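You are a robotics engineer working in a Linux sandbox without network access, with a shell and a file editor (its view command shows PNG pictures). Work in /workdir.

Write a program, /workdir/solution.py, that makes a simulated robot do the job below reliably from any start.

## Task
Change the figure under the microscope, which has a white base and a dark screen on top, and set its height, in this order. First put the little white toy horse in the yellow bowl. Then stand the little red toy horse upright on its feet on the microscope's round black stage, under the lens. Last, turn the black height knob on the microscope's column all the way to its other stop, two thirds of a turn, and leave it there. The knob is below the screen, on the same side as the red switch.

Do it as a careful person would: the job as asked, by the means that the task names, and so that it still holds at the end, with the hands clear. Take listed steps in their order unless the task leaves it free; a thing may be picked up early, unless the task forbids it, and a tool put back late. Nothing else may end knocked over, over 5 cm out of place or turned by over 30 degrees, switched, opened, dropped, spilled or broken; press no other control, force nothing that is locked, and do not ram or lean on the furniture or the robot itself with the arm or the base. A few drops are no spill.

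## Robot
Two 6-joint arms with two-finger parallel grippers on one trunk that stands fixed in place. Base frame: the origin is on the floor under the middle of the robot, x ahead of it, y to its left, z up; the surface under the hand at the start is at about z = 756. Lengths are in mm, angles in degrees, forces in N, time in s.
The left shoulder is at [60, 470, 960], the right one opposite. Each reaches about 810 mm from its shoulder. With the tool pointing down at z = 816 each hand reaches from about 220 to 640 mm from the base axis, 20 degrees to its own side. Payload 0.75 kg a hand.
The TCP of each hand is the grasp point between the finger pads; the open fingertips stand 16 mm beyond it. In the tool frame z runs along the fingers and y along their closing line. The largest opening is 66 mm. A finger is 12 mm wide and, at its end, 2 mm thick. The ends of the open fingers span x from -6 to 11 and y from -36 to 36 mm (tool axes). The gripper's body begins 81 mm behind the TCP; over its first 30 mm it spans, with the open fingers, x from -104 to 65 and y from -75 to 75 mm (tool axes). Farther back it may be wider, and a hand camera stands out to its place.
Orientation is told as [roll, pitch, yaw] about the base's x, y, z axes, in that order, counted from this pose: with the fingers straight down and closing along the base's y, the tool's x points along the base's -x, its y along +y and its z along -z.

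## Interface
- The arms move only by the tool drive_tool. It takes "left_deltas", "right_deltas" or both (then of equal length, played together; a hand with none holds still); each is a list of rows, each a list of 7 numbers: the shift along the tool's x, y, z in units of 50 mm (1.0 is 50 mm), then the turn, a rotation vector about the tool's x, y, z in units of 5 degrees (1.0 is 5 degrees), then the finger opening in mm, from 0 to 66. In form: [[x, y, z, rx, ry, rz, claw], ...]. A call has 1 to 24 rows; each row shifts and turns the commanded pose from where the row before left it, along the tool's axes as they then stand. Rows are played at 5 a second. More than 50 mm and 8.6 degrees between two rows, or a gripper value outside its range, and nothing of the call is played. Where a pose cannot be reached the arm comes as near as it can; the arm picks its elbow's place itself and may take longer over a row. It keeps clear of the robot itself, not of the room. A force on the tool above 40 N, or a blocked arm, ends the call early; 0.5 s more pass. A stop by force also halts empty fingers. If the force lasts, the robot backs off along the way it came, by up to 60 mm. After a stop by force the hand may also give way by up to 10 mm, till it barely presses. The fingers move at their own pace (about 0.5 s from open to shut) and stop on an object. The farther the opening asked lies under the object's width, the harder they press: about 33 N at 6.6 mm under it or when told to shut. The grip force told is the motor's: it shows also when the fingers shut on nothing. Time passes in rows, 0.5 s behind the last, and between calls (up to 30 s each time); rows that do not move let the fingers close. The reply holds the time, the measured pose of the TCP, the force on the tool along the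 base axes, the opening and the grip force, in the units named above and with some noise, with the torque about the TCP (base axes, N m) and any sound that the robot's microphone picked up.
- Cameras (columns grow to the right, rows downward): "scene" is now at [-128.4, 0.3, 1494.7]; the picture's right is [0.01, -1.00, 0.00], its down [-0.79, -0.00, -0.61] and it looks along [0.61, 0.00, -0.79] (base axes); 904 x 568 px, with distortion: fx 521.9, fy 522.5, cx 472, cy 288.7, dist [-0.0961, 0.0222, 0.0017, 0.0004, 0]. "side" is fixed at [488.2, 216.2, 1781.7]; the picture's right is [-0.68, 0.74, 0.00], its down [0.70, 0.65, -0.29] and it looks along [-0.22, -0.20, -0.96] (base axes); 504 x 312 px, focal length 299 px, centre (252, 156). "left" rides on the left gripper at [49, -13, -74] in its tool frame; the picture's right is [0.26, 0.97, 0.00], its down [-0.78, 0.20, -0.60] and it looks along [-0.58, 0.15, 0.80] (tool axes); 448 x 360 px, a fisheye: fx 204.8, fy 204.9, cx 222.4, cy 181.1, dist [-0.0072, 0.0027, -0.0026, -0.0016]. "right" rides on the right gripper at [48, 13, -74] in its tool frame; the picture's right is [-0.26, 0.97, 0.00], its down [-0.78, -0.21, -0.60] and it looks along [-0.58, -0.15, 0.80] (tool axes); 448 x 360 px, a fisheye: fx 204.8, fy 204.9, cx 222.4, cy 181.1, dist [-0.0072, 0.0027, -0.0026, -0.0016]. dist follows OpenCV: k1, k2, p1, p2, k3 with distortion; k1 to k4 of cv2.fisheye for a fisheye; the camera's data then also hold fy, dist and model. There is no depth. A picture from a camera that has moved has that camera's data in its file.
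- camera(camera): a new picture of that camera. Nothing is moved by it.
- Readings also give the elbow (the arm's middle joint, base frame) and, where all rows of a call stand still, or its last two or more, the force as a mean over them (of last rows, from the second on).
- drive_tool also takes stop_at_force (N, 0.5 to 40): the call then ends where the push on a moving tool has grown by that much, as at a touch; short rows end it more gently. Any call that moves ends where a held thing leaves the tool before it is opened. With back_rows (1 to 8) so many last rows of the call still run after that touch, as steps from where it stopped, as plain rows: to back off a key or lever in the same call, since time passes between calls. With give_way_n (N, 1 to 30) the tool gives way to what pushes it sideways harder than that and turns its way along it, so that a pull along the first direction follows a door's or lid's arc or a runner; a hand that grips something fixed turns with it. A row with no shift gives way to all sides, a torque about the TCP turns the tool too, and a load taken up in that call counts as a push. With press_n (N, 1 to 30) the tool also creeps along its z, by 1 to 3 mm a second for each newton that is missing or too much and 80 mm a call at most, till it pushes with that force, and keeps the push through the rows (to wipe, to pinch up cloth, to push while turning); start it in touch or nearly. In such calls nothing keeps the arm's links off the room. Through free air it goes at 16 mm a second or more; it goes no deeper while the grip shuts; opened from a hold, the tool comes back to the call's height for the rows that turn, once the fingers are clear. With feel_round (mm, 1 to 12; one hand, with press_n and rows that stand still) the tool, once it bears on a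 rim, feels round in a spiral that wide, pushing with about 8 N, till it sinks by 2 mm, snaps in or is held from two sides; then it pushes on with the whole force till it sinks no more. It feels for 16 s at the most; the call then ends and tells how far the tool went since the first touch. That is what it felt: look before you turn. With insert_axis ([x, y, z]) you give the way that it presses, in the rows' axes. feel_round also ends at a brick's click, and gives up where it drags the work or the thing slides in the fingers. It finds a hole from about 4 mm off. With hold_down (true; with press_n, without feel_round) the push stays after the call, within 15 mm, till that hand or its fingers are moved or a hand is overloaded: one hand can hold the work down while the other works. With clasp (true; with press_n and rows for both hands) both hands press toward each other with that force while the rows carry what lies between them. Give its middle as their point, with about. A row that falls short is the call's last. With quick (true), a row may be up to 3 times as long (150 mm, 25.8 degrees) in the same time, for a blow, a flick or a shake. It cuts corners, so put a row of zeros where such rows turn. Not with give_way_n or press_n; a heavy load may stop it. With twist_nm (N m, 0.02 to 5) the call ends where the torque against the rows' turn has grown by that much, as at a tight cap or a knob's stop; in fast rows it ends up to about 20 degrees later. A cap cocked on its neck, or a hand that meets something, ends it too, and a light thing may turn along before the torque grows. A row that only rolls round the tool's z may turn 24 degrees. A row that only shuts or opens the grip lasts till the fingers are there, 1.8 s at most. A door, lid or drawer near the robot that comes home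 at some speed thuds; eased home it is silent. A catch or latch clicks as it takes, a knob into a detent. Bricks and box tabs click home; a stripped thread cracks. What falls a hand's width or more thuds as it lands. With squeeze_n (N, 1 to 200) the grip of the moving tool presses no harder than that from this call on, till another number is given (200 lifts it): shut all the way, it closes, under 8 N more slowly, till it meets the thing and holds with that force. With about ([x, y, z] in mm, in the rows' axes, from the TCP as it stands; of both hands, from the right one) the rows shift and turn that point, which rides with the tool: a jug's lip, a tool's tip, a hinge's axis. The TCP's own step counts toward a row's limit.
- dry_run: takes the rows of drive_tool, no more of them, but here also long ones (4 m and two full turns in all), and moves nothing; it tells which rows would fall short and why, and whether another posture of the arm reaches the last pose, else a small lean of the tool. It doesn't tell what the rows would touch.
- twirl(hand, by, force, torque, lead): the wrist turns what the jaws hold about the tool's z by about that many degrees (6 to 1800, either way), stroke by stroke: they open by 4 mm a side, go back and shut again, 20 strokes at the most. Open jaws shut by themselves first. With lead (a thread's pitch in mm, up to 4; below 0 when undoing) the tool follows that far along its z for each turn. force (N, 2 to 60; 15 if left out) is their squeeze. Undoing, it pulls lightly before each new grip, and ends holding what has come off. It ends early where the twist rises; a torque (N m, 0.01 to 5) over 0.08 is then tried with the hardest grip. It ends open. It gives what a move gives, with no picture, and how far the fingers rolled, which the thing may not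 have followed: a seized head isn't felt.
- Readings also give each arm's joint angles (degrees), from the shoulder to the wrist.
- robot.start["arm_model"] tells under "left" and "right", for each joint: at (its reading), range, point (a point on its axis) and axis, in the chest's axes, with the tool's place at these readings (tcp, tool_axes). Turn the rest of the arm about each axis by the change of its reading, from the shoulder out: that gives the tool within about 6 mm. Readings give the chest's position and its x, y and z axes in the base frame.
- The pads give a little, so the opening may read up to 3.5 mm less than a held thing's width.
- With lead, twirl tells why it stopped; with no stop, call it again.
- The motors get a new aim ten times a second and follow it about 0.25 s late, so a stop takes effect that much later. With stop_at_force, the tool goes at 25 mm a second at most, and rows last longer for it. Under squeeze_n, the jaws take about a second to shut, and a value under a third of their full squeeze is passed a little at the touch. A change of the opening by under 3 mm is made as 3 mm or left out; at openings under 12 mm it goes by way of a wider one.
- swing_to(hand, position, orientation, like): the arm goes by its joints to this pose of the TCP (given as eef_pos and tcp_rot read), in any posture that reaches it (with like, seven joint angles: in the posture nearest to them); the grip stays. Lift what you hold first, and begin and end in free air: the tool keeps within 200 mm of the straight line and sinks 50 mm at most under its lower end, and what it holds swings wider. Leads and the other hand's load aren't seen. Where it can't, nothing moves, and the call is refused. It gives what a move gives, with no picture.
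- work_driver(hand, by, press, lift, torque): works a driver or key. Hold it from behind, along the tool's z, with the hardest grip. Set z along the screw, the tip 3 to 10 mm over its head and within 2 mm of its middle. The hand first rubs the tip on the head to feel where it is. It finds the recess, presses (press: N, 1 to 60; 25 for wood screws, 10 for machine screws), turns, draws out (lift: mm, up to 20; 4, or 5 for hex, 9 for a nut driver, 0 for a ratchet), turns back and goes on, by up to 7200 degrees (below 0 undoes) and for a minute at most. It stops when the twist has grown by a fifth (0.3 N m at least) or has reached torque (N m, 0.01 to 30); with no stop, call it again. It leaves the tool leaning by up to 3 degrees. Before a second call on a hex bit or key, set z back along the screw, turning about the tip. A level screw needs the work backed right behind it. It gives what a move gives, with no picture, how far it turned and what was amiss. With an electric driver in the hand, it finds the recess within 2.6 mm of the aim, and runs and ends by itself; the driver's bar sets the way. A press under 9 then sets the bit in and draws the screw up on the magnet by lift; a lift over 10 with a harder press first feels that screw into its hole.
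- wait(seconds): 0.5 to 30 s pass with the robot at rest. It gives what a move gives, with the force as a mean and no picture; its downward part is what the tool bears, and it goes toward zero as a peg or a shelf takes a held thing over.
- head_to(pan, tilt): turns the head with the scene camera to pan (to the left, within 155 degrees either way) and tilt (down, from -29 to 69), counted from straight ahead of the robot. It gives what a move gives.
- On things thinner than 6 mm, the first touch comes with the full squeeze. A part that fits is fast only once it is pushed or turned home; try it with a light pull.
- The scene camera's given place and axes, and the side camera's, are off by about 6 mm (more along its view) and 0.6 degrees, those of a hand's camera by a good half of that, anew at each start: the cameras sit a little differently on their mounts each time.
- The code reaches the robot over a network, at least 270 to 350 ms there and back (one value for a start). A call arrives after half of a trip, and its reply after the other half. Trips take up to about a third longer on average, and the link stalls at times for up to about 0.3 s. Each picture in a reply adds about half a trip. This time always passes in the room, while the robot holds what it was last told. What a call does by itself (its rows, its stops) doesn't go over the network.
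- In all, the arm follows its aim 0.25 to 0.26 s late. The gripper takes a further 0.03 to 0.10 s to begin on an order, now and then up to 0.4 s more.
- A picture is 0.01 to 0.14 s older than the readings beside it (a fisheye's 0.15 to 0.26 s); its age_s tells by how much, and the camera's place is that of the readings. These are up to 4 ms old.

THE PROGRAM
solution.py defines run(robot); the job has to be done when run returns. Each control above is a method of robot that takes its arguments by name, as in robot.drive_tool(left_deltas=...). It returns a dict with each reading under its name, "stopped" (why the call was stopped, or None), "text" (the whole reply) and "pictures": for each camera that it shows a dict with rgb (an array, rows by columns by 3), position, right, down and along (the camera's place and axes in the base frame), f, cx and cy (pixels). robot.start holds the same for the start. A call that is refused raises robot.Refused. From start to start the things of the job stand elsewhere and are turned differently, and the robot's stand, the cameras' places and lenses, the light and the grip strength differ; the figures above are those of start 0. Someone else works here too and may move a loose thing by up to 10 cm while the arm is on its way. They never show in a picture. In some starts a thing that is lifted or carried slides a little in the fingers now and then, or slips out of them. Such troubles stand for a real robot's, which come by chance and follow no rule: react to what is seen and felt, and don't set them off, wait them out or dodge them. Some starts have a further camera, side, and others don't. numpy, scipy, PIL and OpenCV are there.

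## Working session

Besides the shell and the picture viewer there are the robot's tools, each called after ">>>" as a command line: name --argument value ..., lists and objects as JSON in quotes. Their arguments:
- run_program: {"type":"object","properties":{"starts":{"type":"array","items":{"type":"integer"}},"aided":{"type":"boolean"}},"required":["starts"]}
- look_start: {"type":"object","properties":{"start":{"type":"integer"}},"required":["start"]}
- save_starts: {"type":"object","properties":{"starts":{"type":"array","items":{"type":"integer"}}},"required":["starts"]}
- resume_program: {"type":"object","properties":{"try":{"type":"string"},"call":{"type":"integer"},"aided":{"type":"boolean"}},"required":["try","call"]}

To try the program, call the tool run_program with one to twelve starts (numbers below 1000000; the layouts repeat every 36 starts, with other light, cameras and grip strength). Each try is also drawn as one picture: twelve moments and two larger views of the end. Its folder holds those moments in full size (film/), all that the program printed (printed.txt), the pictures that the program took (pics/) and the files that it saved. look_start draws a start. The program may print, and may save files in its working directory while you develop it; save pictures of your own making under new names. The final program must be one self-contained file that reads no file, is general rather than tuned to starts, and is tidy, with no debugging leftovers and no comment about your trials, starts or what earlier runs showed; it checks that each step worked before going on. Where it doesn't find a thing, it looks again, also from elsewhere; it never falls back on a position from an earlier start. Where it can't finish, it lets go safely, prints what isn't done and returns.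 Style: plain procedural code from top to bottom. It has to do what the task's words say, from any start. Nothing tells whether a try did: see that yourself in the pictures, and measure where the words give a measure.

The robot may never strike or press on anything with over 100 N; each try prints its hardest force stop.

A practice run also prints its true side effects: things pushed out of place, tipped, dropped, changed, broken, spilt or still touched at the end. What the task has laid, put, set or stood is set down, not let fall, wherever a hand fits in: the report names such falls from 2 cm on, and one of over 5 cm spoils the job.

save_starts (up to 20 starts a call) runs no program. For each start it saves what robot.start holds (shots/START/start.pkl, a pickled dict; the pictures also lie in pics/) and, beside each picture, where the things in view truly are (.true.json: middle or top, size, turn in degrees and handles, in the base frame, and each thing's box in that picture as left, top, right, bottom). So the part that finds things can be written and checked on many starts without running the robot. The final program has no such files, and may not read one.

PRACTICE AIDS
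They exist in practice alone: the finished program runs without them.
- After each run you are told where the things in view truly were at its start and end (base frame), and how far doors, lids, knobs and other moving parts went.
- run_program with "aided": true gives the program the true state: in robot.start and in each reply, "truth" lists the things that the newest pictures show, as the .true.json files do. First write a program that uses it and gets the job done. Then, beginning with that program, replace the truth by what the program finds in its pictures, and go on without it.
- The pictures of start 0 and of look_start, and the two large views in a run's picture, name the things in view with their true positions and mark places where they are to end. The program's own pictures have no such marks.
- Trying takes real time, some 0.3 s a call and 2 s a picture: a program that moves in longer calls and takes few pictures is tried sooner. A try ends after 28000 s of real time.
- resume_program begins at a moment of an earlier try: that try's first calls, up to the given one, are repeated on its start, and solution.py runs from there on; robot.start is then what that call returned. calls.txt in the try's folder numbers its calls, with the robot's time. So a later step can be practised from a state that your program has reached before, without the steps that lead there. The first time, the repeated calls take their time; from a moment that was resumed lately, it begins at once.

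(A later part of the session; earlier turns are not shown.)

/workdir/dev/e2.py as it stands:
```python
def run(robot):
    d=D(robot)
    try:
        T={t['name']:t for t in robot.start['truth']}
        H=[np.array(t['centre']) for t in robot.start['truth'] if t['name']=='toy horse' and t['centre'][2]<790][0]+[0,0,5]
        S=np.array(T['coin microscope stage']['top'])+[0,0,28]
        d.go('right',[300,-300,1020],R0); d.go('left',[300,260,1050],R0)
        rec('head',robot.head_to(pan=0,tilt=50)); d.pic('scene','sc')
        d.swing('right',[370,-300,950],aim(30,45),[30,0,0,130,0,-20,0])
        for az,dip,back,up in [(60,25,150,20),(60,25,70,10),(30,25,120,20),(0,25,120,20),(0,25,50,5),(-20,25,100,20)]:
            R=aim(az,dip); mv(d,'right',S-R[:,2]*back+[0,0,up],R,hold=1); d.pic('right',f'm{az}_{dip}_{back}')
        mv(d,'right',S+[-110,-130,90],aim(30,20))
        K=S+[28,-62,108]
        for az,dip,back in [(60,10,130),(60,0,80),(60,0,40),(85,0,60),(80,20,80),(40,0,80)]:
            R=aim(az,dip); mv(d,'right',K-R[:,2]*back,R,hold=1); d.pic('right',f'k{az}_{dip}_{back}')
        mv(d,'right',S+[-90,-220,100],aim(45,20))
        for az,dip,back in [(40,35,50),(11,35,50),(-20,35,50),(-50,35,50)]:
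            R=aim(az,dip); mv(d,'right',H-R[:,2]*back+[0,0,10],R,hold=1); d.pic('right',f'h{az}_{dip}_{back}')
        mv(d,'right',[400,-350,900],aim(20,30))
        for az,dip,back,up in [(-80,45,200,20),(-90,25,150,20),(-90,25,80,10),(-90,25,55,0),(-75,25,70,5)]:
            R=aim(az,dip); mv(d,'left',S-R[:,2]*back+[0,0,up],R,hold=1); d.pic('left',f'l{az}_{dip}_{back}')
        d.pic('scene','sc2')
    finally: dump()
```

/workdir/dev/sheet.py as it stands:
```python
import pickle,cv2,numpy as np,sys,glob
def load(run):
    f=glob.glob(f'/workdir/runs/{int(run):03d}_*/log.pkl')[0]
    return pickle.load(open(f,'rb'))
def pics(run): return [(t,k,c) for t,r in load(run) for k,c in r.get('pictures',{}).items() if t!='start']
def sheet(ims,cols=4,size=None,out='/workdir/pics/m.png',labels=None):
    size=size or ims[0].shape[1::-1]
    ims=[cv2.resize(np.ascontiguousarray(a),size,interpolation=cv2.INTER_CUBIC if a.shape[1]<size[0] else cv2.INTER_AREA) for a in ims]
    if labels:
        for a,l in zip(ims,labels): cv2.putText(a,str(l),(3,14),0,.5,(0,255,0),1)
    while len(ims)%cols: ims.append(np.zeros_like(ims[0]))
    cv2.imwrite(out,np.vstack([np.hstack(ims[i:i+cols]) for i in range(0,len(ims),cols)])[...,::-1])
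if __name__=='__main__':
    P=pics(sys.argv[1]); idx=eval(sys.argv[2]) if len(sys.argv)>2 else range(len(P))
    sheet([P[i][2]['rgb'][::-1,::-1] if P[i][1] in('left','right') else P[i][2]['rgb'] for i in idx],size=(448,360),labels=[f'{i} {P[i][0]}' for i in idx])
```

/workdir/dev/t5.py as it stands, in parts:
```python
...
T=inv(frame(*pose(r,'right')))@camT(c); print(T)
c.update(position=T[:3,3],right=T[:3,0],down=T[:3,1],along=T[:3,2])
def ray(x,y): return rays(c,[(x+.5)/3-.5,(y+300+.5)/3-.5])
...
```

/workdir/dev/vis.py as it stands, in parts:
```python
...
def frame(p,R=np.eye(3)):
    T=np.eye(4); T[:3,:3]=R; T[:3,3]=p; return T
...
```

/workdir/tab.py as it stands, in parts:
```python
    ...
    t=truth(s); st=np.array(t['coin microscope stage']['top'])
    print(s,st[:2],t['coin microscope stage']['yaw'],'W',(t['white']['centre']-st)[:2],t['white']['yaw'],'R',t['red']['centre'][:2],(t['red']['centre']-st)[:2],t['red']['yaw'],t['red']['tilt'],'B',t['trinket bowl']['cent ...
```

View /workdir/pics/m.png

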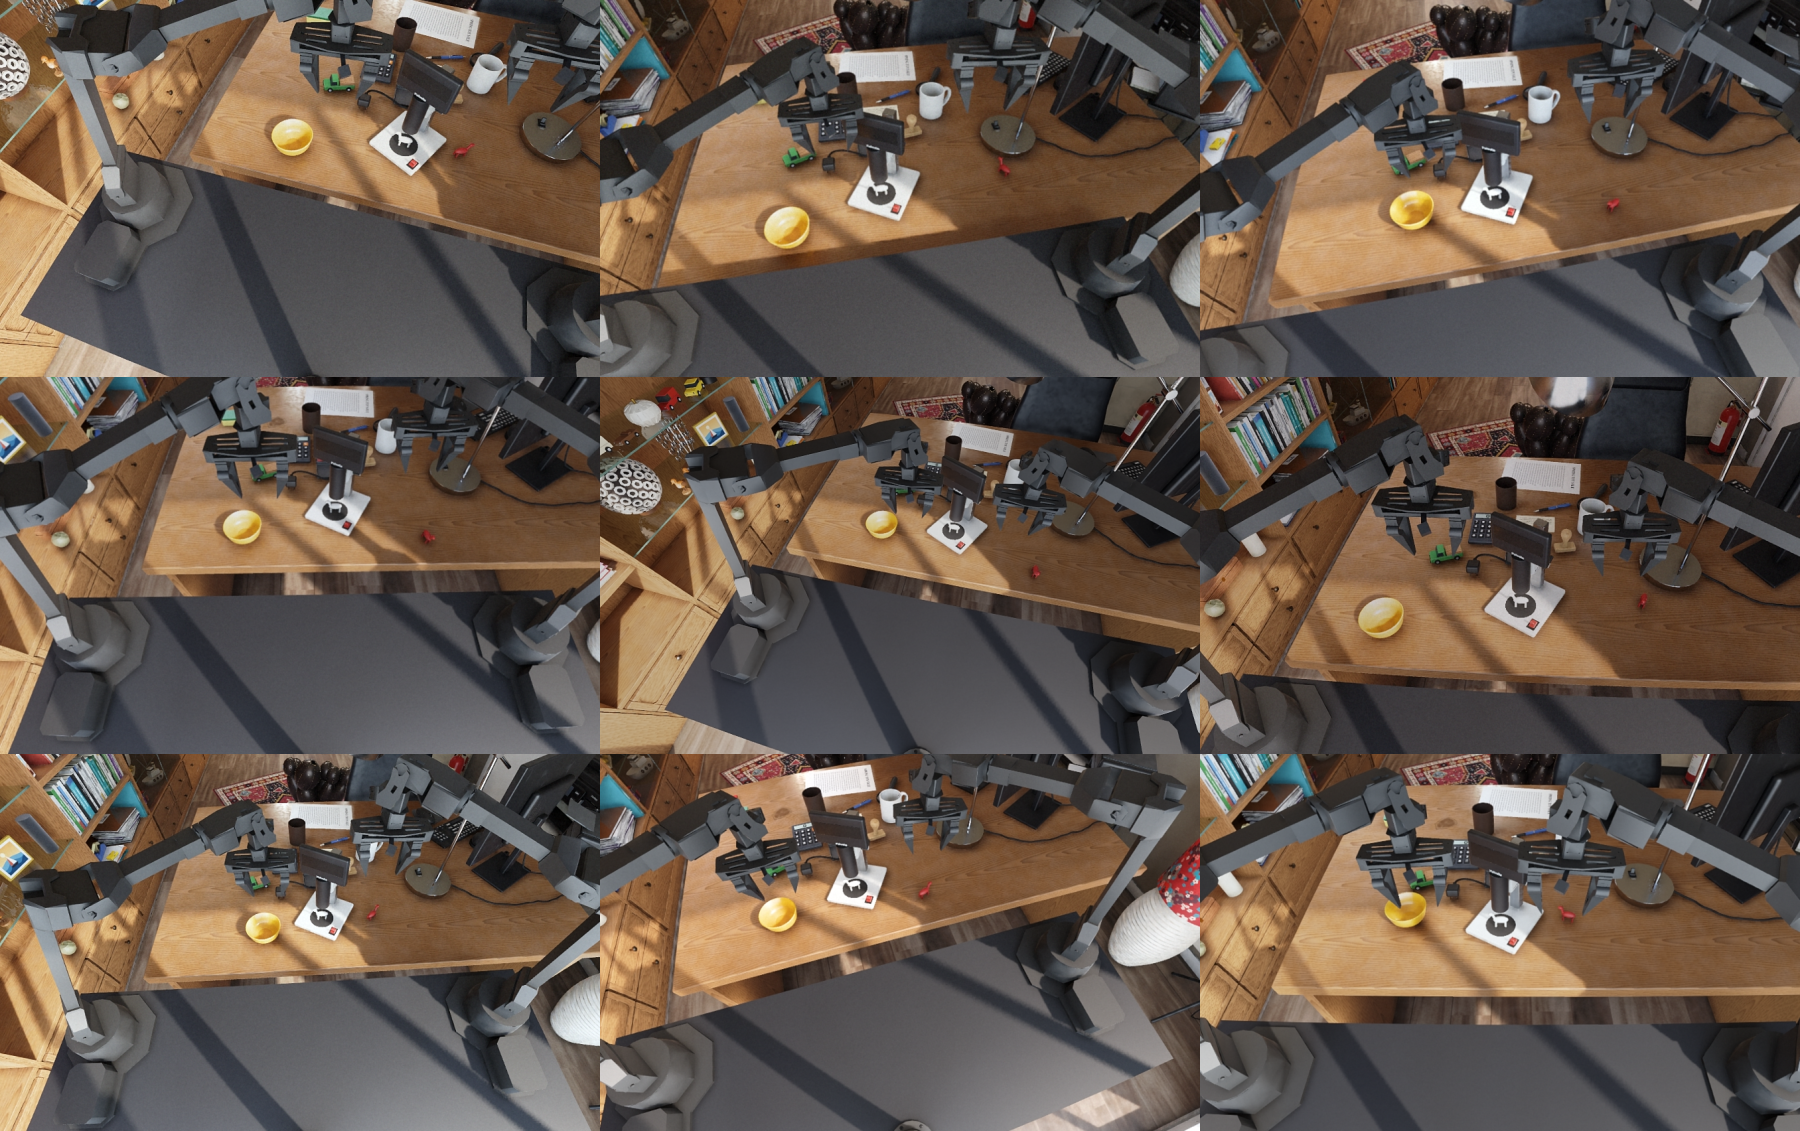

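```bash
mkdir -p /workdir/src; cd /workdir/src; cat > a_geometry.py <<'E'
"""Swap the toy horse under the microscope, then turn the height knob to its other stop.

Things are found by matching the outlines of simple solid models to the pictures. The head
camera finds them roughly. The hand cameras then tell where they are relative to the fingers,
which also corrects the arms' readings. Poses are 4 x 4 matrices, in mm and degrees.
"""
from itertools import product
from types import SimpleNamespace

import cv2
import numpy as np
from numpy.linalg import inv, norm
from scipy import ndimage
from scipy.spatial import ConvexHull
from scipy.spatial.transform import Rotation

X, Y, Z = 0, 1, 2
DESK = 756.0


# ---------------------------------------------------------------- geometry

def shift(x=0.0, y=0.0, z=0.0):
    pose = np.eye(4)
    pose[:3, 3] = x, y, z
    return pose


def spin(axis, angle):
    """A turn about a coordinate axis; an array of angles gives a stack of poses."""
    angle = np.radians(angle)
    i, j = (axis + 1) % 3, (axis + 2) % 3
    pose = np.zeros(np.shape(angle) + (4, 4)) + np.eye(4)
    pose[..., i, i] = pose[..., j, j] = np.cos(angle)
    pose[..., j, i], pose[..., i, j] = np.sin(angle), -np.sin(angle)
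    return pose


def nudge(step):
    """The pose for a step of six numbers: a shift and a rotation vector."""
    pose = shift(*step[:3])
    pose[:3, :3] = cv2.Rodrigues(np.radians(step[3:]))[0]
    return pose


def step_between(a, b):
    """The step that leads from pose a to pose b, in the axes of a."""
    change = inv(a) @ b
    return np.r_[change[:3, 3], Rotation.from_matrix(change[:3, :3]).as_rotvec(degrees=True)]


def apply(pose, points):
    return np.asarray(points, float) @ pose[:3, :3].T + pose[:3, 3]


def unit(vectors):
    return vectors / (norm(vectors, axis=-1, keepdims=True) + 1e-12)


def heading(vector):
    return np.degrees(np.arctan2(vector[Y], vector[X]))


def angle_between(a, b):
    return np.degrees(np.arctan2(norm(np.cross(a, b)), np.dot(a, b)))


def aim(azimuth, dip):
    """The tool pointing along a heading and below the level, with its closing line level."""
    return spin(Z, azimuth) @ spin(Y, 90 + dip)


# ---------------------------------------------------------------- models

def ball(count):
    index = np.arange(count) + 0.5
    height, angle = 1 - 2 * index / count, index * np.pi * (3 - np.sqrt(5))
    radius = np.sqrt(1 - height ** 2)
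    return np.c_[radius * np.cos(angle), radius * np.sin(angle), height]


def box(low, high, rounding=0.0):
    corners = np.array(list(product(*zip(np.add(low, rounding), np.subtract(high, rounding)))))
    return (corners[:, None] + rounding * ball(60)).reshape(-1, 3) if rounding else corners


def ring(centre, radius, axis=(0, 0, 1), count=40):
    first = unit(np.cross(axis, (1, 0, 0)))
    second = unit(np.cross(axis, first))
    angle = np.linspace(0, 2 * np.pi, count, endpoint=False)[:, None]
    return centre + radius * (np.cos(angle) * first + np.sin(angle) * second)


def rod(a, b, radius):
    return np.vstack([ring(end, radius, np.subtract(b, a)) for end in (a, b)])


def part(points, colour, weight=1.0):
    """A convex piece of a thing. The weight tells how far its outline can be trusted."""
    hull = ConvexHull(points)
    return SimpleNamespace(points=hull.points[hull.vertices], colour=colour, weight=weight,
                           planes=np.unique(hull.equations.round(4), axis=0))


def points_of(thing):
    return np.vstack([piece.points for piece in thing])


def horse(colour):
    """A toy horse about the middle of its body, with x toward its head."""
    pieces = [ball(400) * (20, 8.4, 8.8),
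              rod((15.2, 0, 3), (20.7, 0, 16.6), 3.5),
              ball(200) * (7.1, 4.2, 4.3) + (24.9, 0, 20.3)]
    pieces += [rod((x, y, -20.4), (x, y, -4), 2.8) for x in (-12.9, 12.9) for y in (-5.5, 5.5)]
    return [part(points, colour) for points in pieces]


def fingers(gap):
    """Blade, knuckle and slider of both fingers, in the tool frame."""
    blade = np.array([(10.5, 0.5, 16), (0.8, 0.1, 15.7), (10.5, 1.5, 16), (0.8, 1.1, 15.7),
                      (-25.3, 7.3, -57), (-25.3, 20, -57), (22.4, 24.8, -40.4),
                      (22.4, 6, -40.4), (22.4, 7, -60)])
    pieces = [(blade, 1.0), (rod((19.8, 6, -50.8), (19.8, 25.7, -50.8), 10), 0.2),
              (box((-17, 7, -80), (22, 29, -59)), 0.0)]
    return [part((points + (0, gap / 2, 0)) * (1, side, 1), "slate", weight)
            for side in (1, -1) for points, weight in pieces]


# The microscope's frame lies on the desk under the lens, with x toward the column.
STAGE_HEIGHT = 16.0
BASE = part(box((-60, -75, 0), (110, 75, 16.2), 6.3), "white")
STAGE = part(rod((0, 0, 16), (0, 0, 16.3), 39.4), "black", 2.0)
PLATE = part(box((-49.6, -67.7, 16), (-21, -46.9, 16.5)), "black")
SWITCH = part(box((-47, -65, 16), (-25, -50, 33)), "red", 0.0)
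LENS = part(rod((0, 0, 85), (0, 0, 199), 21.4), "black")
CARRIAGE = part(box((12, -24, 130), (81, 24, 174), 3.0), "white")
KNOB = part(rod((54.5, -25.5, 152), (54.5, -32.5, 152), 15.4), "black", 2.0)
KNOB_BAR = part(rod((54.5, -36, 152), (54.5, -48.5, 152), 12), "black", 0.0)
COLUMN = part(box((72.4, -13.6, 16), (96.7, 13.6, 228)), "steel", 0.0)
SCREEN = part(box((-14, -69.4, 200), (2.5, 69.4, 289), 3.0), "black", 0.7)
MICROSCOPE = [BASE, STAGE, PLATE, SWITCH, LENS, CARRIAGE, KNOB, KNOB_BAR, COLUMN, SCREEN]

BOWL_FLOOR = 8.0
BOWL = [part(np.vstack([ring((0, 0, z), radius) for z, radius in
                        ((0, 23), (10, 33), (25, 48), (40, 53), (51, 54.5))]), "yellow")]
WHITE_HORSE, RED_HORSE = horse("white"), horse("red")

# A horse rests on its feet, on either side, on its nose or on its tail.
HORSE_RESTS = [np.eye(4), spin(X, 90), spin(X, -90), spin(Y, 67), spin(Y, -77)]


E
cat > b_vision.py <<'E'
# ---------------------------------------------------------------- pictures

def pixels(view, points):
    """Where points, given in the camera's frame, fall in the picture."""
    lens = view.picture
    k = lens.get("dist", np.zeros(5))
    x, y, z = np.moveaxis(points, -1, 0)
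    if lens.get("model") == "fisheye":
        radius = np.hypot(x, y) + 1e-9
        angle = np.arctan2(radius, z)
        scale = angle * np.polyval([k[3], k[2], k[1], k[0], 1], angle ** 2) / radius
        u, v = x * scale, y * scale
    else:
        x, y = x / z, y / z
        square = x * x + y * y
        scale = np.polyval([k[4], k[1], k[0], 1], square)
        u = x * scale + 2 * k[2] * x * y + k[3] * (square + 2 * x * x)
        v = y * scale + 2 * k[3] * x * y + k[2] * (square + 2 * y * y)
    return np.stack([lens["f"] * u + lens["cx"], lens.get("fy", lens["f"]) * v + lens["cy"]], -1)


def sample(image, at):
    return ndimage.map_coordinates(image, [at[..., 1], at[..., 0]], order=1, mode="nearest")


def shades(rgb):
    """For each colour, an image in which things of that colour stand out brightly."""
    red, green, blue = cv2.split(cv2.GaussianBlur(rgb.astype(np.float32) / 255, (0, 0), 0.8))
    light = np.sqrt(0.15 * red + 0.3 * green + 0.55 * blue)
    return {"white": light, "black": -light, "slate": 0.3 * blue - 1.8 * red,
            "red": np.clip((red - 1.6 * green + 0.6 * blue) / (red + 0.1), 0.15, 0.6),
            "yellow": np.clip((2 * green - red - blue) / (green + 0.1), 0.0, 0.4)}


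def outline(view, points, spacing=3.0):
    """Points every few pixels along the outline of a convex piece, in the camera's frame."""
    rays = unit(points)
    middle = unit(rays.mean(0))
    for _ in range(20):
        farthest = rays[np.argmin(rays @ middle)]
        if farthest @ middle > 0.2:
            break
        middle = unit(middle + 0.15 * farthest)
    across = unit(np.cross(middle, (0.3, 0.9, 0.1)))
    flat = rays @ np.c_[across, np.cross(middle, across)] / np.maximum(rays @ middle, 0.02)[:, None]
    corners = cv2.convexHull(np.float32(1000 * flat), returnPoints=False)[:, 0]
    corners = np.r_[corners, corners[0]]
    run = np.r_[0, np.cumsum(norm(np.diff(rays[corners], axis=0), axis=1))] * view.picture["f"]
    stops = np.linspace(0, run[-1], max(12, int(run[-1] / spacing)), endpoint=False)
    return np.stack([np.interp(stops, run, column) for column in points[corners].T], 1)


def covered(view, thing, pose, margin):
    """The pixels that a thing covers, grown by a margin; its pose is in the camera's frame."""
    mask = np.zeros(view.picture["rgb"].shape[:2], np.uint8)
    for piece in thing:
        border = pixels(view, outline(view, apply(pose, piece.points)))
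        cv2.fillPoly(mask, [np.int32(np.clip(border, -5000, 5000).round())], 1)
    return cv2.dilate(mask, np.ones((2 * margin + 1, 2 * margin + 1), np.uint8)) > 0


def make_view(picture, arm=None):
    """A picture with its shades and the mask of the pixels that show the room."""
    pose = shift(*picture["position"])
    axes = np.transpose([picture["right"], picture["down"], picture["along"]])
    pose[:3, :3] = Rotation.from_matrix(axes).as_matrix()
    view = SimpleNamespace(picture=picture, pose=pose, arm=arm, shades=shades(picture["rgb"]))
    view.free = np.zeros(picture["rgb"].shape[:2], np.float32)
    view.free[3:-3, 3:-3] = 1
    if picture.get("model") == "fisheye":
        row, column = np.indices(view.free.shape)
        view.free[np.hypot(column - picture["cx"], row - picture["cy"]) > 1.05 * picture["f"]] = 0
    if arm:
        view.joints = nearest_posture(arm, pose @ inv(arm.mount), arm.joints)
        view.free[covered(view, fingers(arm.gap), inv(arm.eye), 4)] = 0
    return view


def camera_pose(view, error=0.0):
    """Where the camera truly is; a hand camera's place depends on the arm's joint errors."""
    if not view.arm:
        return view.pose
    return forward(view.arm, view.joints + view.arm.bias + error) @ view.arm.eye


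# ---------------------------------------------------------------- matching models to pictures

def entry(piece, pose, points):
    """How far along the lines of sight to the points a piece begins: 1 is at the point."""
    local = inv(pose)
    normals, offsets = piece.planes[:, :3], piece.planes[:, 3]
    slope = points @ local[:3, :3].T @ normals.T + 1e-12
    crossing = -(normals @ local[:3, 3] + offsets) / slope
    near = np.where(slope < 0, crossing, 0).max(1)
    far = np.where(slope > 0, crossing, np.inf).min(1)
    return np.where(near < far, near, np.inf)


def visible_edges(view, things, poses):
    """The outline points that are neither hidden nor seen against their own colour."""
    placed = [(owner, piece) for owner, thing in enumerate(things) for piece in thing]
    rows = []
    for owner, piece in placed:
        if not piece.weight:
            continue
        points = outline(view, apply(poses[owner], piece.points))
        at = pixels(view, points)
        normals = unit(np.roll(at, -1, 0) - np.roll(at, 1, 0))[:, ::-1] * (1, -1)
        shown = unit(points)[:, Z] > 0.3
        for other_owner, other in placed:
            if other is not piece:
                depth = entry(other, poses[other_owner], points)
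                shown &= np.isinf(depth) if other.colour == piece.colour else depth > 0.985
        labels = np.tile([owner, list(view.shades).index(piece.colour), piece.weight], (len(at), 1))
        rows.append(np.c_[apply(inv(poses[owner]), points), normals, labels][shown])
    rows = np.vstack(rows)
    return SimpleNamespace(points=rows[:, :3], normal=rows[:, 3:5], owner=rows[:, 5].astype(int),
                           shade=rows[:, 6].astype(int), weight=rows[:, 7])


def edge_model(view, things, place, guess):
    """The visible edges for a guess, with their pixels and how these move with the guess."""
    edges = visible_edges(view, things, place(guess))
    trials = []
    for change in np.vstack([0 * guess, np.eye(len(guess))]):
        poses = np.array(place(guess + 1e-3 * change))[edges.owner]
        seen = np.einsum("nij,nj->ni", poses[:, :3, :3], edges.points) + poses[:, :3, 3]
        trials.append(pixels(view, seen))
    edges.at = trials[0]
    edges.slope = (np.stack(trials[1:], -1) - trials[0][..., None]) / 1e-3
    return edges


def find_edges(view, edges, radius):
    """For each model edge, the distance along its normal to the picture's edge, and its contrast."""
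    steps = np.arange(-radius - 1.5, radius + 1.6, 0.5)
    line = edges.at[:, None] + steps[:, None] * edges.normal[:, None]
    profile = np.zeros(line.shape[:2])
    for index, image in enumerate(view.shades.values()):
        profile[edges.shade == index] = sample(image, line[edges.shade == index])
    drop = (profile[:, :-4] - profile[:, 4:]) * (sample(view.free, line[:, 2:-2]) > 0.9)
    before, here, after = drop[:, :-2], drop[:, 1:-1], drop[:, 2:]
    peaks = np.where((here >= before) & (here >= after) & (before * after > 0), here, 0)
    exact = steps[3:-3] + 0.25 * (after - before) / np.maximum(2 * here - before - after, 1e-6)
    best = np.arange(len(line)), (peaks * np.exp(-(steps[3:-3] / radius) ** 2)).argmax(1)
    return np.clip(exact[best], -radius, radius), peaks[best]


def rough_fit(view, edges, guess, scatter):
    """Breed random guesses toward the one whose outlines lie on the most edges."""
    random = np.random.default_rng(0)
    smooth = np.array([cv2.GaussianBlur(image, (0, 0), 1.5) for image in view.shades.values()])
    down, right = np.gradient(smooth, axis=(1, 2)) * view.free
    trials = guess + scatter * random.normal(size=(6000, len(guess)))
    for scatter in scatter * np.array([0.4, 0.2, 0.1, 0.05]):
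        at = edges.at + np.tensordot(trials - guess, edges.slope, (1, 2))
        column, row = np.moveaxis(np.clip(at + 0.5, 0, np.flip(view.free.shape) - 1).astype(int), -1, 0)
        drop = -(right[edges.shade, row, column] * edges.normal[:, 0]
                 + down[edges.shade, row, column] * edges.normal[:, 1])
        score = np.clip(drop / 0.04, -0.3, 1) @ edges.weight - 0.5 * (trials ** 2).sum(1)
        best = trials[np.argsort(-score)[:50]]
        trials = np.vstack([best, best.repeat(40, 0) + scatter * random.normal(size=(2000, len(guess)))])
    return best[0]


def fit(view, things, place, spread):
    """Find the errors for which the things' outlines match the picture.

    place(errors) gives the things' poses in the camera's frame, and spread the errors' likely
    sizes. Returns the errors and, for each thing, the share of its outline that was found.
    """
    def scaled(guess):
        return place(guess * spread)

    guess = np.zeros(len(spread))
    for scatter in (1.2, 0.3):
        guess = rough_fit(view, edge_model(view, things, scaled, guess), guess, scatter)
    for radius in (8, 6, 4, 3, 2.5, 2.5):
        edges = edge_model(view, things, scaled, guess)
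        distance, contrast = find_edges(view, edges, radius)
        slope = np.einsum("ni,nik->nk", edges.normal, edges.slope)
        trust = edges.weight * np.clip(contrast / 0.1, 0, 1) ** 2
        change = 0 * guess
        for _ in range(5):
            weighted = slope.T * trust / (1 + ((distance - slope @ change) * 3 / radius) ** 2) ** 2
            change = np.linalg.solve(weighted @ slope + 2 * np.eye(len(guess)),
                                     weighted @ distance - 2 * guess)
        guess = guess + change
    found = (abs(distance) < 1.2) & (contrast > 0.04)
    shown = np.bincount(edges.owner, sample(view.free, edges.at) > 0.9, len(things))
    total = np.bincount(edges.owner, minlength=len(things))
    return guess * spread, np.bincount(edges.owner, found, len(things)) / np.maximum(shown, total / 3 + 5)


def moved(pose, step):
    """A pose shifted along, and turned in place about, the base's axes."""
    return shift(*pose[:3, 3]) @ nudge(step) @ shift(*-pose[:3, 3]) @ pose


def resting(thing, turn, height):
    """The pose in which a thing, turned like this, lies on a level surface."""
    return shift(z=height - apply(turn, points_of(thing))[:, Z].min()) @ turn


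def scan(view, thing, turns, centre, reach, ignore=False):
    """Slide a thing's silhouette over the level surface round a centre.

    Returns the best pose for each of the turns, the best of all first.
    """
    camera = camera_pose(view)
    eye = camera[:3, 3]
    cell = np.clip(norm(eye - centre) / view.picture["f"], 1, 2) * (1 + (reach > 100))
    poses = [shift(*centre[:2]) @ resting(thing, turn, centre[Z]) for turn in turns]

    def shadow(points):
        return (eye + (points - eye) * (centre[Z] - eye[Z]) / (points[:, 2:] - eye[Z]) - centre)[:, :2] / cell

    half = int(min(150, 5 + max(abs(shadow(apply(pose, points_of(thing)))).max() for pose in poses)))
    line = cell * np.arange(-half - int(reach / cell), half + int(reach / cell) + 1)
    at = pixels(view, apply(inv(camera), centre + np.stack(np.meshgrid(line, line, 0), -1)[:, :, 0]))
    valid = sample(view.free * np.logical_not(ignore), at)
    top = sample(view.shades[thing[0].colour], at) * valid
    blur = 0.12 * np.ptp(points_of(thing), axis=0).max() / cell
    top -= valid * cv2.GaussianBlur(top, (0, 0), blur) / (cv2.GaussianBlur(valid, (0, 0), blur) + 1e-3)
    found = []
    for pose in poses:
        template = np.zeros((2 * half + 1, 2 * half + 1), np.uint8)
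        for piece in thing:
            corners = cv2.convexHull(np.int32(16 * (shadow(apply(pose, piece.points)) + half)))
            cv2.fillConvexPoly(template, corners, int(piece.colour == thing[0].colour), shift=4)
        _, score, _, spot = cv2.minMaxLoc(cv2.matchTemplate(top, np.float32(template), cv2.TM_CCORR))
        found.append((score / np.sqrt(template.sum() + 1), shift(*line[np.add(spot, half)]) @ pose))
    return [pose for _, pose in sorted(found, key=lambda item: -item[0])]


E
cat > c_kin.py <<'E'
# ---------------------------------------------------------------- the arms' geometry

UPPER_ARM, FOREARM, HAND = np.array([59.55, 0, 300]), 300.0, 199.7
JOINT_RANGE = np.array([(-175, -104, 2, -175, -105, -175), (175, 70, 178, 175, 126, 175)])


def elbow_pose(arm, joints):
    return (shift(*arm.shoulder) @ spin(Z, arm.side * joints[..., 0]) @ spin(Y, joints[..., 1])
            @ shift(*UPPER_ARM) @ spin(Y, joints[..., 2]))


def forward(arm, joints):
    """The tool's pose for six joint angles, or a stack of poses for rows of them."""
    return (elbow_pose(arm, joints) @ shift(z=FOREARM) @ spin(Z, arm.side * joints[..., 3])
            @ spin(Y, joints[..., 4]) @ spin(Z, arm.side * joints[..., 5]) @ shift(z=HAND))


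def postures(arm, pose):
    """The joint angles that put the tool at a pose, with the wrist bent one way or the other."""
    wrist = apply(pose, (0, 0, -HAND)) - arm.shoulder
    span, upper = norm(wrist), norm(UPPER_ARM)
    if not 100 < span < upper + FOREARM - 1:
        return []
    lean = angle_between(wrist, (0, 0, 1))
    lift = lean - np.degrees(np.arccos((upper ** 2 + span ** 2 - FOREARM ** 2) / (2 * upper * span)))
    fore = lean + np.degrees(np.arccos((FOREARM ** 2 + span ** 2 - upper ** 2) / (2 * FOREARM * span)))
    lift -= angle_between(UPPER_ARM, (0, 0, 1))
    rest = spin(Y, -fore) @ spin(Z, -heading(wrist)) @ pose
    return [np.array([arm.side * heading(wrist), lift, fore - lift,
                      arm.side * heading(bend * rest[:2, 2]),
                      bend * angle_between(rest[:3, 2], (0, 0, 1)),
                      arm.side * heading(bend * rest[2, :2] * (-1, 1))]) for bend in (1, -1)]


def nearest_posture(arm, pose, joints):
    options = postures(arm, pose)
    if not options:
        raise RuntimeError("a place is out of the arm's reach")
    return min(options, key=lambda option: abs(option - joints).sum())


def tool_reading(reply, name):
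    roll, pitch, yaw = reply[name + "_tcp_rot"]
    return shift(*reply[name + "_eef_pos"]) @ spin(Z, yaw) @ spin(Y, pitch) @ spin(X, roll) @ spin(Y, 180)


def read_arm(arm, reply):
    angles = np.delete(reply[arm.name + "_joint angles"], 2)
    solved = nearest_posture(arm, tool_reading(reply, arm.name), angles)
    arm.joints = solved if abs(solved - angles).max() < 1 else angles
    arm.gap = reply[arm.name + "_finger_gap"]


def make_arm(start, name):
    """An arm's state, with its camera's true place found from the fingers in its picture."""
    side = 1 if name == "right" else -1
    tool, view = tool_reading(start, name), make_view(start["pictures"][name])
    arm = SimpleNamespace(name=name, side=side, shoulder=np.array([60, -470 * side, 960]),
                          command=tool, opening=66.0, mount=inv(tool) @ view.pose, bias=np.zeros(6))
    read_arm(arm, start)
    usual = shift(*(50.7, 12.7 * side, -75) - arm.mount[:3, 3]) @ arm.mount
    view.free[300:] = 0
    error, arm.support = fit(view, [fingers(arm.gap)], lambda step: [inv(usual @ nudge(step))],
                   np.array([3, 3, 3, 0.3, 0.3, 0.3]))
    arm.eye = usual @ nudge(error)
    return arm


E
cat > ../dev/dv.py <<'E'
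import glob,pickle,time,sys,json
sys.path.insert(0,'/workdir/dev')
from sheet import sheet,load,pics
exec(''.join(open(f).read() for f in sorted(glob.glob('/workdir/src/[a-y]_*.py'))))
np.set_printoptions(precision=1,suppress=True,linewidth=200)
def shot(i): return pickle.load(open(f'/workdir/shots/{i}/start.pkl','rb'))
def truth(s):
    th={}
    for f in glob.glob(f'/workdir/shots/{s%36}/pics/*.true.json'):
        for t in json.load(open(f))['things']:
            n=t['name']
            if n=='toy horse': n='white' if t['centre'][2]>790 else 'red'
            th[n]=t
    hp=lambda t:shift(*t['centre'][:2],t['foot_top_z'][0]+20.4)@spin(Z,t['yaw'])@shift(-5.5)
    return dict(scope=shift(*th['coin microscope stage']['top'][:2],756)@spin(Z,-29.6),red=hp(th['red']),white=hp(th['white']),bowl=shift(*th['trinket bowl']['centre'][:2],756))
def drawv(view,things,poses,z=2,crop=None,flip=None):
    im=cv2.resize(view.picture['rgb'],None,fx=z,fy=z,interpolation=cv2.INTER_CUBIC)
    e=edge_model(view,things,lambda g:poses,np.zeros(1)); d,c=find_edges(view,e,2.5); ok=(abs(d)<1.2)&(c>.04); fr=sample(view.free,e.at)>.9
    for p,o,f in zip(e.at,ok,fr):
        if f: cv2.circle(im,tuple(int(x) for x in np.round((p+.5)*z-.5)),1 if z>1 else 0,(0,255,0) if o else (255,0,255),-1)
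    if crop:
        u=(pixels(view,poses[-1][:3,3])+.5)*z; im=cv2.getRectSubPix(im,(crop*z,crop*z),tuple(map(float,u)))
    if flip is None: flip=view.picture.get('model')=='fisheye'
    return im[::-1,::-1] if flip else im
E
cd ../dev; cat > u1.py <<'E'
from dv import *
fm,cams=pickle.load(open('f.pkl','rb'))
t=time.time()
for i in range(26):
    s=shot(i); o=[]
    for h in('left','right'):
        a=make_arm(s,h); o+= [a.eye[:3,3],a.eye[:3,3]-inv(cams[(i,h)][0])[:3,3],round(a.support[0],2)]
    print(i,*o)
print(time.time()-t)
E
python u1.py
```

```text
0 [ 46.8 -10.8 -71.9] [0.  0.1 0.1] 0.79 [ 48.2  12.2 -72.9] [-0.   0.4 -0. ] 0.79
1 [ 50.7 -15.4 -71.8] [ 0.   0.1 -0. ] 0.85 [ 53.1  11.1 -78.5] [0.  0.  0.1] 0.65
2 [ 48.7 -12.6 -77.4] [-0.  -0.2  0.1] 0.91 [ 44.8  14.8 -72.6] [ 0.1 -0.1  0. ] 0.8
3 [ 53.5 -13.5 -76.5] [-0.  -0.   0.1] 0.82 [ 50.6  13.3 -76.6] [ 0. -0.  0.] 0.77
4 [ 55.  -15.  -75.1] [0.1 0.1 0.1] 0.58 [ 46.7  12.  -71.6] [ 0.  -0.2 -0.2] 0.62
5 [ 50.9 -10.9 -78.5] [-0.   0.1  0. ] 0.87 [ 51.4  11.7 -79.8] [-0.  -0.   0.2] 0.72
6 [ 49.2  -9.7 -74.2] [0.  0.1 0. ] 0.82 [ 47.7  10.3 -75.6] [-2.8 -4.2 10.9] 0.7
7 [ 50.7 -15.3 -72.3] [0.  0.  0.1] 0.81 [ 58.6  12.8 -76.8] [ 0.  -0.1  0.3] 0.71
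8 [ 49.8 -16.2 -74.2] [-0.1  0.1 -0. ] 0.82 [ 50.8  12.6 -71.8] [0.1 0.  0.1] 0.68
9 [ 46.9 -13.1 -69. ] [-0.   0.1 -0. ] 0.82 [ 52.4   9.4 -78.9] [-0.   0.   0.1] 0.67
10 [ 48.9 -12.9 -76.1] [0.  0.  0.1] 0.84 [ 51.2  10.4 -71.5] [ 0. -0.  0.] 0.81
11 [ 51.8 -12.1 -71.4] [0.1 0.1 0.1] 0.82 [ 47.5  10.7 -66.4] [0.  0.  0.2] 0.77
12 [ 54.8 -12.6 -81.3] [-0.   0.1 -0. ] 0.82 [ 53.7  12.3 -69.6] [-0. -0.  0.] 0.79
13 [ 48.5  -8.7 -73.4] [ 0.1  0.1 -0. ] 0.8 [ 46.1  10.4 -70.6] [-0.1 -0.5 -0. ] 0.72
14 [ 52.6 -10.6 -76.6] [0.  0.2 0. ] 0.89 [ 50.6  13.3 -72. ] [ 0.  -0.1  0. ] 0.77
15 [ 48.4 -15.2 -76.3] [0.1 0.1 0. ] 0.88 [ 48.5  16.4 -75.8] [ 0.1 -0.1 -0. ] 0.75
16 [ 53.3 -13.  -76.2] [0.1 0.  0.1] 0.82 [ 49.8  10.1 -71. ] [-0.  -0.1 -0.1] 0.71
17 [ 53.8 -15.2 -81.1] [0.  0.1 0.1] 0.69 [ 53.8  14.5 -77.4] [0. 0. 0.] 0.76
18 [ 50.2 -15.5 -72.8] [-0.   0.1 -0.1] 0.87 [ 54.5  11.5 -82.3] [0.1 0.1 0.2] 0.74
19 [ 50.6 -14.5 -76.5] [-0.   0.6  0. ] 0.79 [ 53.6  12.1 -77. ] [-0.   0.1  0. ] 0.8
20 [ 52.8 -12.2 -75. ] [-0.   0.4  0.1] 0.75 [ 46.5   8.9 -69.5] [ 0.  -0.3 -0.1] 0.73
21 [ 48.9 -13.4 -77.3] [-0.   0.1  0. ] 0.77 [ 49.3  10.9 -72. ] [-0.1  0.  -0. ] 0.75
22 [ 52.1 -14.  -76.2] [0.  0.1 0. ] 0.91 [ 46.6  10.9 -72.6] [ 0.1 -0.1 -0.1] 0.81
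23 [ 50.2 -11.8 -73.3] [ 0.  0. -0.] 0.82 [ 50.9  13.  -76.6] [0.1 0.  0. ] 0.77
24 [ 53.5 -10.6 -77.1] [0.1 0.1 0.1] 0.89 [ 52.6  13.8 -75.7] [ 0.1 -0.2 -0.1] 0.73
25 [ 53.6 -14.3 -77.4] [-0.   0.1  0.1] 0.79 [ 52.9  14.6 -77.5] [ 0.1 -0.1  0.1] 0.78
11.648699283599854
```

```bash
cd /workdir/src; cat > d_find.py <<'E'
# ---------------------------------------------------------------- finding things

JOINT_DOUBT = np.array([1.5, 1.5, 2.0, 3.5, 3.5, 3.0])
SEEN = 0.45


def look(job, camera):
    picture = job.robot.camera(camera=camera)["pictures"][camera]
    return make_view(picture, job.arms.get(camera))


def take_bearings(job, view):
    """Correct an arm's joint errors by how its camera sees the microscope, if it does."""
    arm = view.arm
    for doubt in (arm.doubt, 1.0, 1.5):
        error, support = fit(view, [MICROSCOPE], lambda e: [inv(camera_pose(view, e)) @ job.scope],
                             doubt * JOINT_DOUBT)
        if support[0] > SEEN:
            arm.bias, arm.doubt = arm.bias + error, 0.1
            return True
    return False


def align(job, view, thing, pose, spread):
    """Refine a thing's pose. Returns the share of its outline found, the pose and the joint errors."""
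    def place(error):
        camera = inv(camera_pose(view, error[6:]))
        return [camera @ moved(pose, error[:6]), camera @ job.scope]

    things = [thing] if thing is MICROSCOPE else [thing, MICROSCOPE]
    error, support = fit(view, things, place, np.r_[spread, JOINT_DOUBT * (view.arm.doubt if view.arm else 0)])
    return support[0], moved(pose, error[:6]), error[6:]


def surface_under(job, point):
    """The point of the desk, or of the microscope's base, below a point."""
    local = apply(inv(job.scope), point)[:2]
    on_base = np.all((local > BASE.points.min(0)[:2]) & (local < BASE.points.max(0)[:2]))
    return np.array([point[X], point[Y], DESK + STAGE_HEIGHT * on_base])


def turns_of(rests, step):
    return [spin(Z, yaw) @ rest for rest in rests for yaw in range(0, 360, step)]


WORK_AREA, WORK_REACH = np.array([450, 0, DESK]), 520


def find_microscope(job, view):
    for pose in scan(view, [BASE, STAGE, PLATE], turns_of([np.eye(4)], 10), WORK_AREA, 250)[:4]:
        support, pose, _ = align(job, view, MICROSCOPE, pose, (6, 6, 0.5, 0.6, 0.6, 5))
        if support > SEEN:
            return shift(*pose[:2, 3], DESK) @ spin(Z, heading(pose[:, X]))
    return None


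def find_bowl(job, view, centre=WORK_AREA, reach=WORK_REACH):
    for reach in (reach, 30):
        pose = scan(view, BOWL, [np.eye(4)], centre, reach)[0]
        centre = pose[:3, 3]
    return align(job, view, BOWL, pose, (6, 6, 0, 0, 0, 0))


def find_horse(job, view, figure, centre, reach):
    alike = [SWITCH] if figure is RED_HORSE else [BASE, CARRIAGE, COLUMN, SCREEN]
    scope = inv(camera_pose(view)) @ job.scope
    ignore = covered(view, alike, scope, 2)
    if figure is WHITE_HORSE:
        ignore &= ~ndimage.binary_erosion(covered(view, [STAGE], scope, 0), iterations=2)
    for step, reach in ((60, reach), (15, 25)):
        poses = scan(view, figure, turns_of(HORSE_RESTS, step), surface_under(job, centre), reach, ignore)
        centre = poses[0][:3, 3]
    return max((align(job, view, figure, pose, horse_spread(pose)) for pose in poses[:5]), key=lambda match: match[0])


def upright(pose):
    return pose[Z, Z] > 0.95


def horse_spread(pose):
    return (4, 4, 0, 0, 0, 8) if upright(pose) else (4, 4, 0.3, 5, 5, 8)


E
cd ../dev; cat > u2.py <<'E'
from dv import *
import dv
ims=[]
of=dv.fit
sup=[]
def f2(*a):
    r=of(*a); sup.append(r[1][0]); return r
dv.fit=f2
for i in range(26):
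    s=shot(i); tr=truth(i); v=make_view(s['pictures']['scene']); job=SimpleNamespace(scope=np.eye(4)); t=time.time(); sup.clear()
    job.scope=find_microscope(job,v)
    if job.scope is None: print(i,'none',sup); continue
    o=[i,np.round(sup,2)*100,step_between(tr['scope'],job.scope)[[0,1,5]],round(time.time()-t,1)]; C=tr['scope']@inv(job.scope)
    t=time.time(); b=find_bowl(job,v); o+=['B',round(b[0],2),(b[1]-tr['bowl'])[:2,3],round(time.time()-t,1)]
    t=time.time(); r=find_horse(job,v,RED_HORSE,apply(job.scope,[0,0,0])+[-30,-200,0],260); o+=['R',round(r[0],2),step_between(tr['red'],r[1]),round(time.time()-t,1)]
    t=time.time(); w=find_horse(job,v,WHITE_HORSE,job.scope[:3,3],100); o+=['W',round(w[0],2),step_between(tr['white'],C@w[1])]
    print(*o); c=inv(v.pose)
    if i%4==0: ims+=[drawv(v,[MICROSCOPE],[c@job.scope],2,200),drawv(v,[BOWL],[c@b[1]],3,110),drawv(v,[RED_HORSE],[c@r[1]],6,50),drawv(v,[MICROSCOPE,WHITE_HORSE],[c@job.scope,c@w[1]],6,60)]
sheet(ims,8,(220,220))
E
python u2.py
```

```text
0 [86.] [-1.7 -0.3  0.3] 0.4 B 0.88 [-8.2 -2.7] 0.3 R 0.7 [ 1.1 -0.4  0.   0.   0.  -4.5] 2.0 W 0.0 [ -0.6 -10.9 -12.   90.   -0.3  -0.3]
1 [90.] [-2.   9.4  0.3] 0.3 B 0.59 [-0.3  7.4] 0.3 R 0.86 [-7.6  7.2  0.   0.   0.   0.5] 2.0 W 0.0 [ 0.5  0.   0.   0.   0.  -0.3]
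2 [89.] [ 4.  -6.9  0.3] 0.3 B 0.56 [-2.2 -7.1] 0.3 R 0.91 [-9.6 -3.7  0.   0.   0.   0. ] 1.7 W 0.0 [ -1.6 -10.  -12.   90.   -0.2  -0.2]
3 [87.] [-2.3  1.   0.5] 0.3 B 0.55 [-6.7  0.7] 0.3 R 0.89 [   3.7   -0.1    2.  -100.3    2.2  149.3] 1.8 W 0.0 [ 0.5  0.   0.   0.   0.  -0.5]
4 [59.] [ 9.2 12.9  3. ] 0.3 B 0.47 [11.4 11.1] 0.3 R 0.75 [ 9.3 -6.3  0.   0.   0.   1.4] 2.2 W 0.0 [ 0.5  0.   0.   0.   0.  -3. ]
5 [86.] [ 5.3 -2.7 -0.5] 0.2 B 0.77 [ 3.  -4.5] 0.3 R 0.72 [ 2.6  4.   0.   0.   0.  -1.2] 1.7 W 0.0 [0.5 0.  0.  0.  0.  0.5]
6 [92.] [ 6.9 15.   0.9] 0.2 B 0.91 [ 6.8 10.8] 0.3 R 0.73 [-18.4  -0.3   0.    0.    0.    9.5] 1.6 W 0.0 [ 0.5  0.   0.   0.   0.  -0.9]
7 [85.] [1.  2.6 0.4] 0.3 B 0.84 [-1.2  0.5] 0.3 R 0.82 [-0.4 -7.8  0.   0.   0.   0.2] 2.0 W 0.0 [ 0.5  0.   0.   0.   0.  -0.4]
8 [73.] [-10.8  -2.8   0. ] 0.3 B 0.75 [-11.5  -1.8] 0.3 R 0.91 [  2.4 -12.    0.    0.    0.    7. ] 1.7 W 0.0 [ 0.5  0.   0.   0.   0.  -0. ]
9 [89.] [-2.  -9.6  0.3] 0.3 B 0.96 [-10.8  -9.2] 0.3 R 0.86 [   4.6   -5.6    0.    -0.    -0.  -175.1] 1.8 W 0.0 [ 0.5  0.   0.   0.   0.  -0.3]
10 [86.] [-2.8  0.9  0.2] 0.3 B 0.59 [-7.2  0.7] 0.3 R 0.76 [-1.  -0.3  0.   0.   0.   0.8] 1.9 W 0.0 [ 0.5  0.   0.   0.   0.  -0.2]
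11 [89.] [ 1.8  0.9 -0.1] 0.3 B 0.53 [-0.8 -1. ] 0.4 R 0.95 [-3.  -1.8  0.   0.   0.   2.4] 2.1 W 0.0 [ 0.5 -0.   0.   0.   0.   0.1]
12 [86.] [ 6.  -3.6 -0.3] 0.3 B 0.9 [ 3.7 -7.6] 0.3 R 0.96 [-2.  -1.5  0.   0.   0.  -6.2] 1.8 W 0.0 [  0.6 -10.9 -12.   90.    0.2   0.2]
13 [86.] [ -4.3 -12.1   0.1] 0.2 B 0.91 [-13.6 -12. ] 0.3 R 0.77 [ 5.7  7.7  0.   0.   0.  -1.6] 1.6 W 0.0 [  0.5 -10.  -12.   90.   -0.   -0. ]
14 [85.] [-14.2  -2.9  -0.2] 0.2 B 0.75 [-15.6   1. ] 0.3 R 0.91 [ -1.    6.3 -12.   91.   -7.3 -11.3] 1.7 W 0.0 [ -0.5 -10.  -12.   90.    0.2   0.2]
15 [75.] [-7.8 -3.4 -0. ] 0.3 B 0.64 [-7.5 -2.9] 0.3 R 0.87 [  3.2 -11.1   0.    0.    0.   -0.8] 1.8 W 0.0 [0.5 0.  0.  0.  0.  0. ]
16 [82.] [ 3.1 -7.4  0.1] 0.2 B 0.85 [-3.3 -9.4] 0.3 R 0.88 [   6.6   -6.5   -0.5 -109.3   -2.1 -136.5] 1.7 W 0.0 [ 0.5  0.   0.   0.   0.  -0.1]
17 [76.] [-11.8 -10.9   0.2] 0.3 B 0.83 [-18.9  -9.8] 0.3 R 1.0 [12.4  5.4  0.   0.   0.  -1. ] 1.8 W 0.0 [ 0.5  0.   0.   0.   0.  -0.2]
18 [67.] [-13.   -7.7   0.2] 0.3 B 0.98 [-20.7  -6.3] 0.3 R 0.87 [ -6.5 -11.6   0.    0.    0.    0.3] 1.8 W 0.0 [  0.5  -9.5 -12.   90.   -0.1  -0.1]
19 [83.] [-2.4  5.7  0.7] 0.2 B 0.64 [-5.2  5.7] 0.3 R 0.82 [ 1.2 -5.2  0.   0.   0.   3.2] 1.6 W 0.0 [ 0.5  0.   0.   0.   0.  -0.7]
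20 [83.] [-1.   0.4 -0.2] 0.2 B 0.64 [-2.2  1.4] 0.3 R 0.81 [-2.4 -0.9  0.   0.   0.   1.3] 1.6 W 0.0 [0.5 0.  0.  0.  0.  0.2]
21 [86.] [9.3 5.4 0.2] 0.2 B 0.9 [7.4 0.1] 0.3 R 0.87 [-8.9  9.2  0.   0.   0.   4.4] 1.8 W 0.0 [ 0.5  0.   0.   0.   0.  -0.2]
22 [88.] [-8.6 -2.2 -0.4] 0.2 B 0.66 [-9.6  2.3] 0.3 R 0.79 [-6.6 -8.   0.   0.   0.   1.2] 1.8 W 0.0 [  0.6 -10.  -12.   90.    0.3   0.3]
23 [77.] [1.4 4.1 1.7] 0.3 B 0.77 [0.6 5.3] 0.3 R 0.92 [-1.4  4.2  0.   0.   0.   2.3] 1.9 W 0.0 [ 0.5  0.   0.   0.   0.  -1.7]
24 [74.] [ 3.8 10.5 -0.8] 0.3 B 0.53 [ 6.8 10.2] 0.3 R 0.94 [ 5.7 -5.2  0.   0.   0.  -8.6] 2.0 W 0.0 [  0.7 -10.7 -12.   90.    0.7   0.7]
25 [82.] [4.  5.7 0.4] 0.3 B 0.85 [3.4 1.5] 0.3 R 0.94 [-9.1  5.9  0.   0.   0.   0.8] 1.7 W 0.0 [  0.4  -9.8 -12.   90.   -0.3  -0.3]
```

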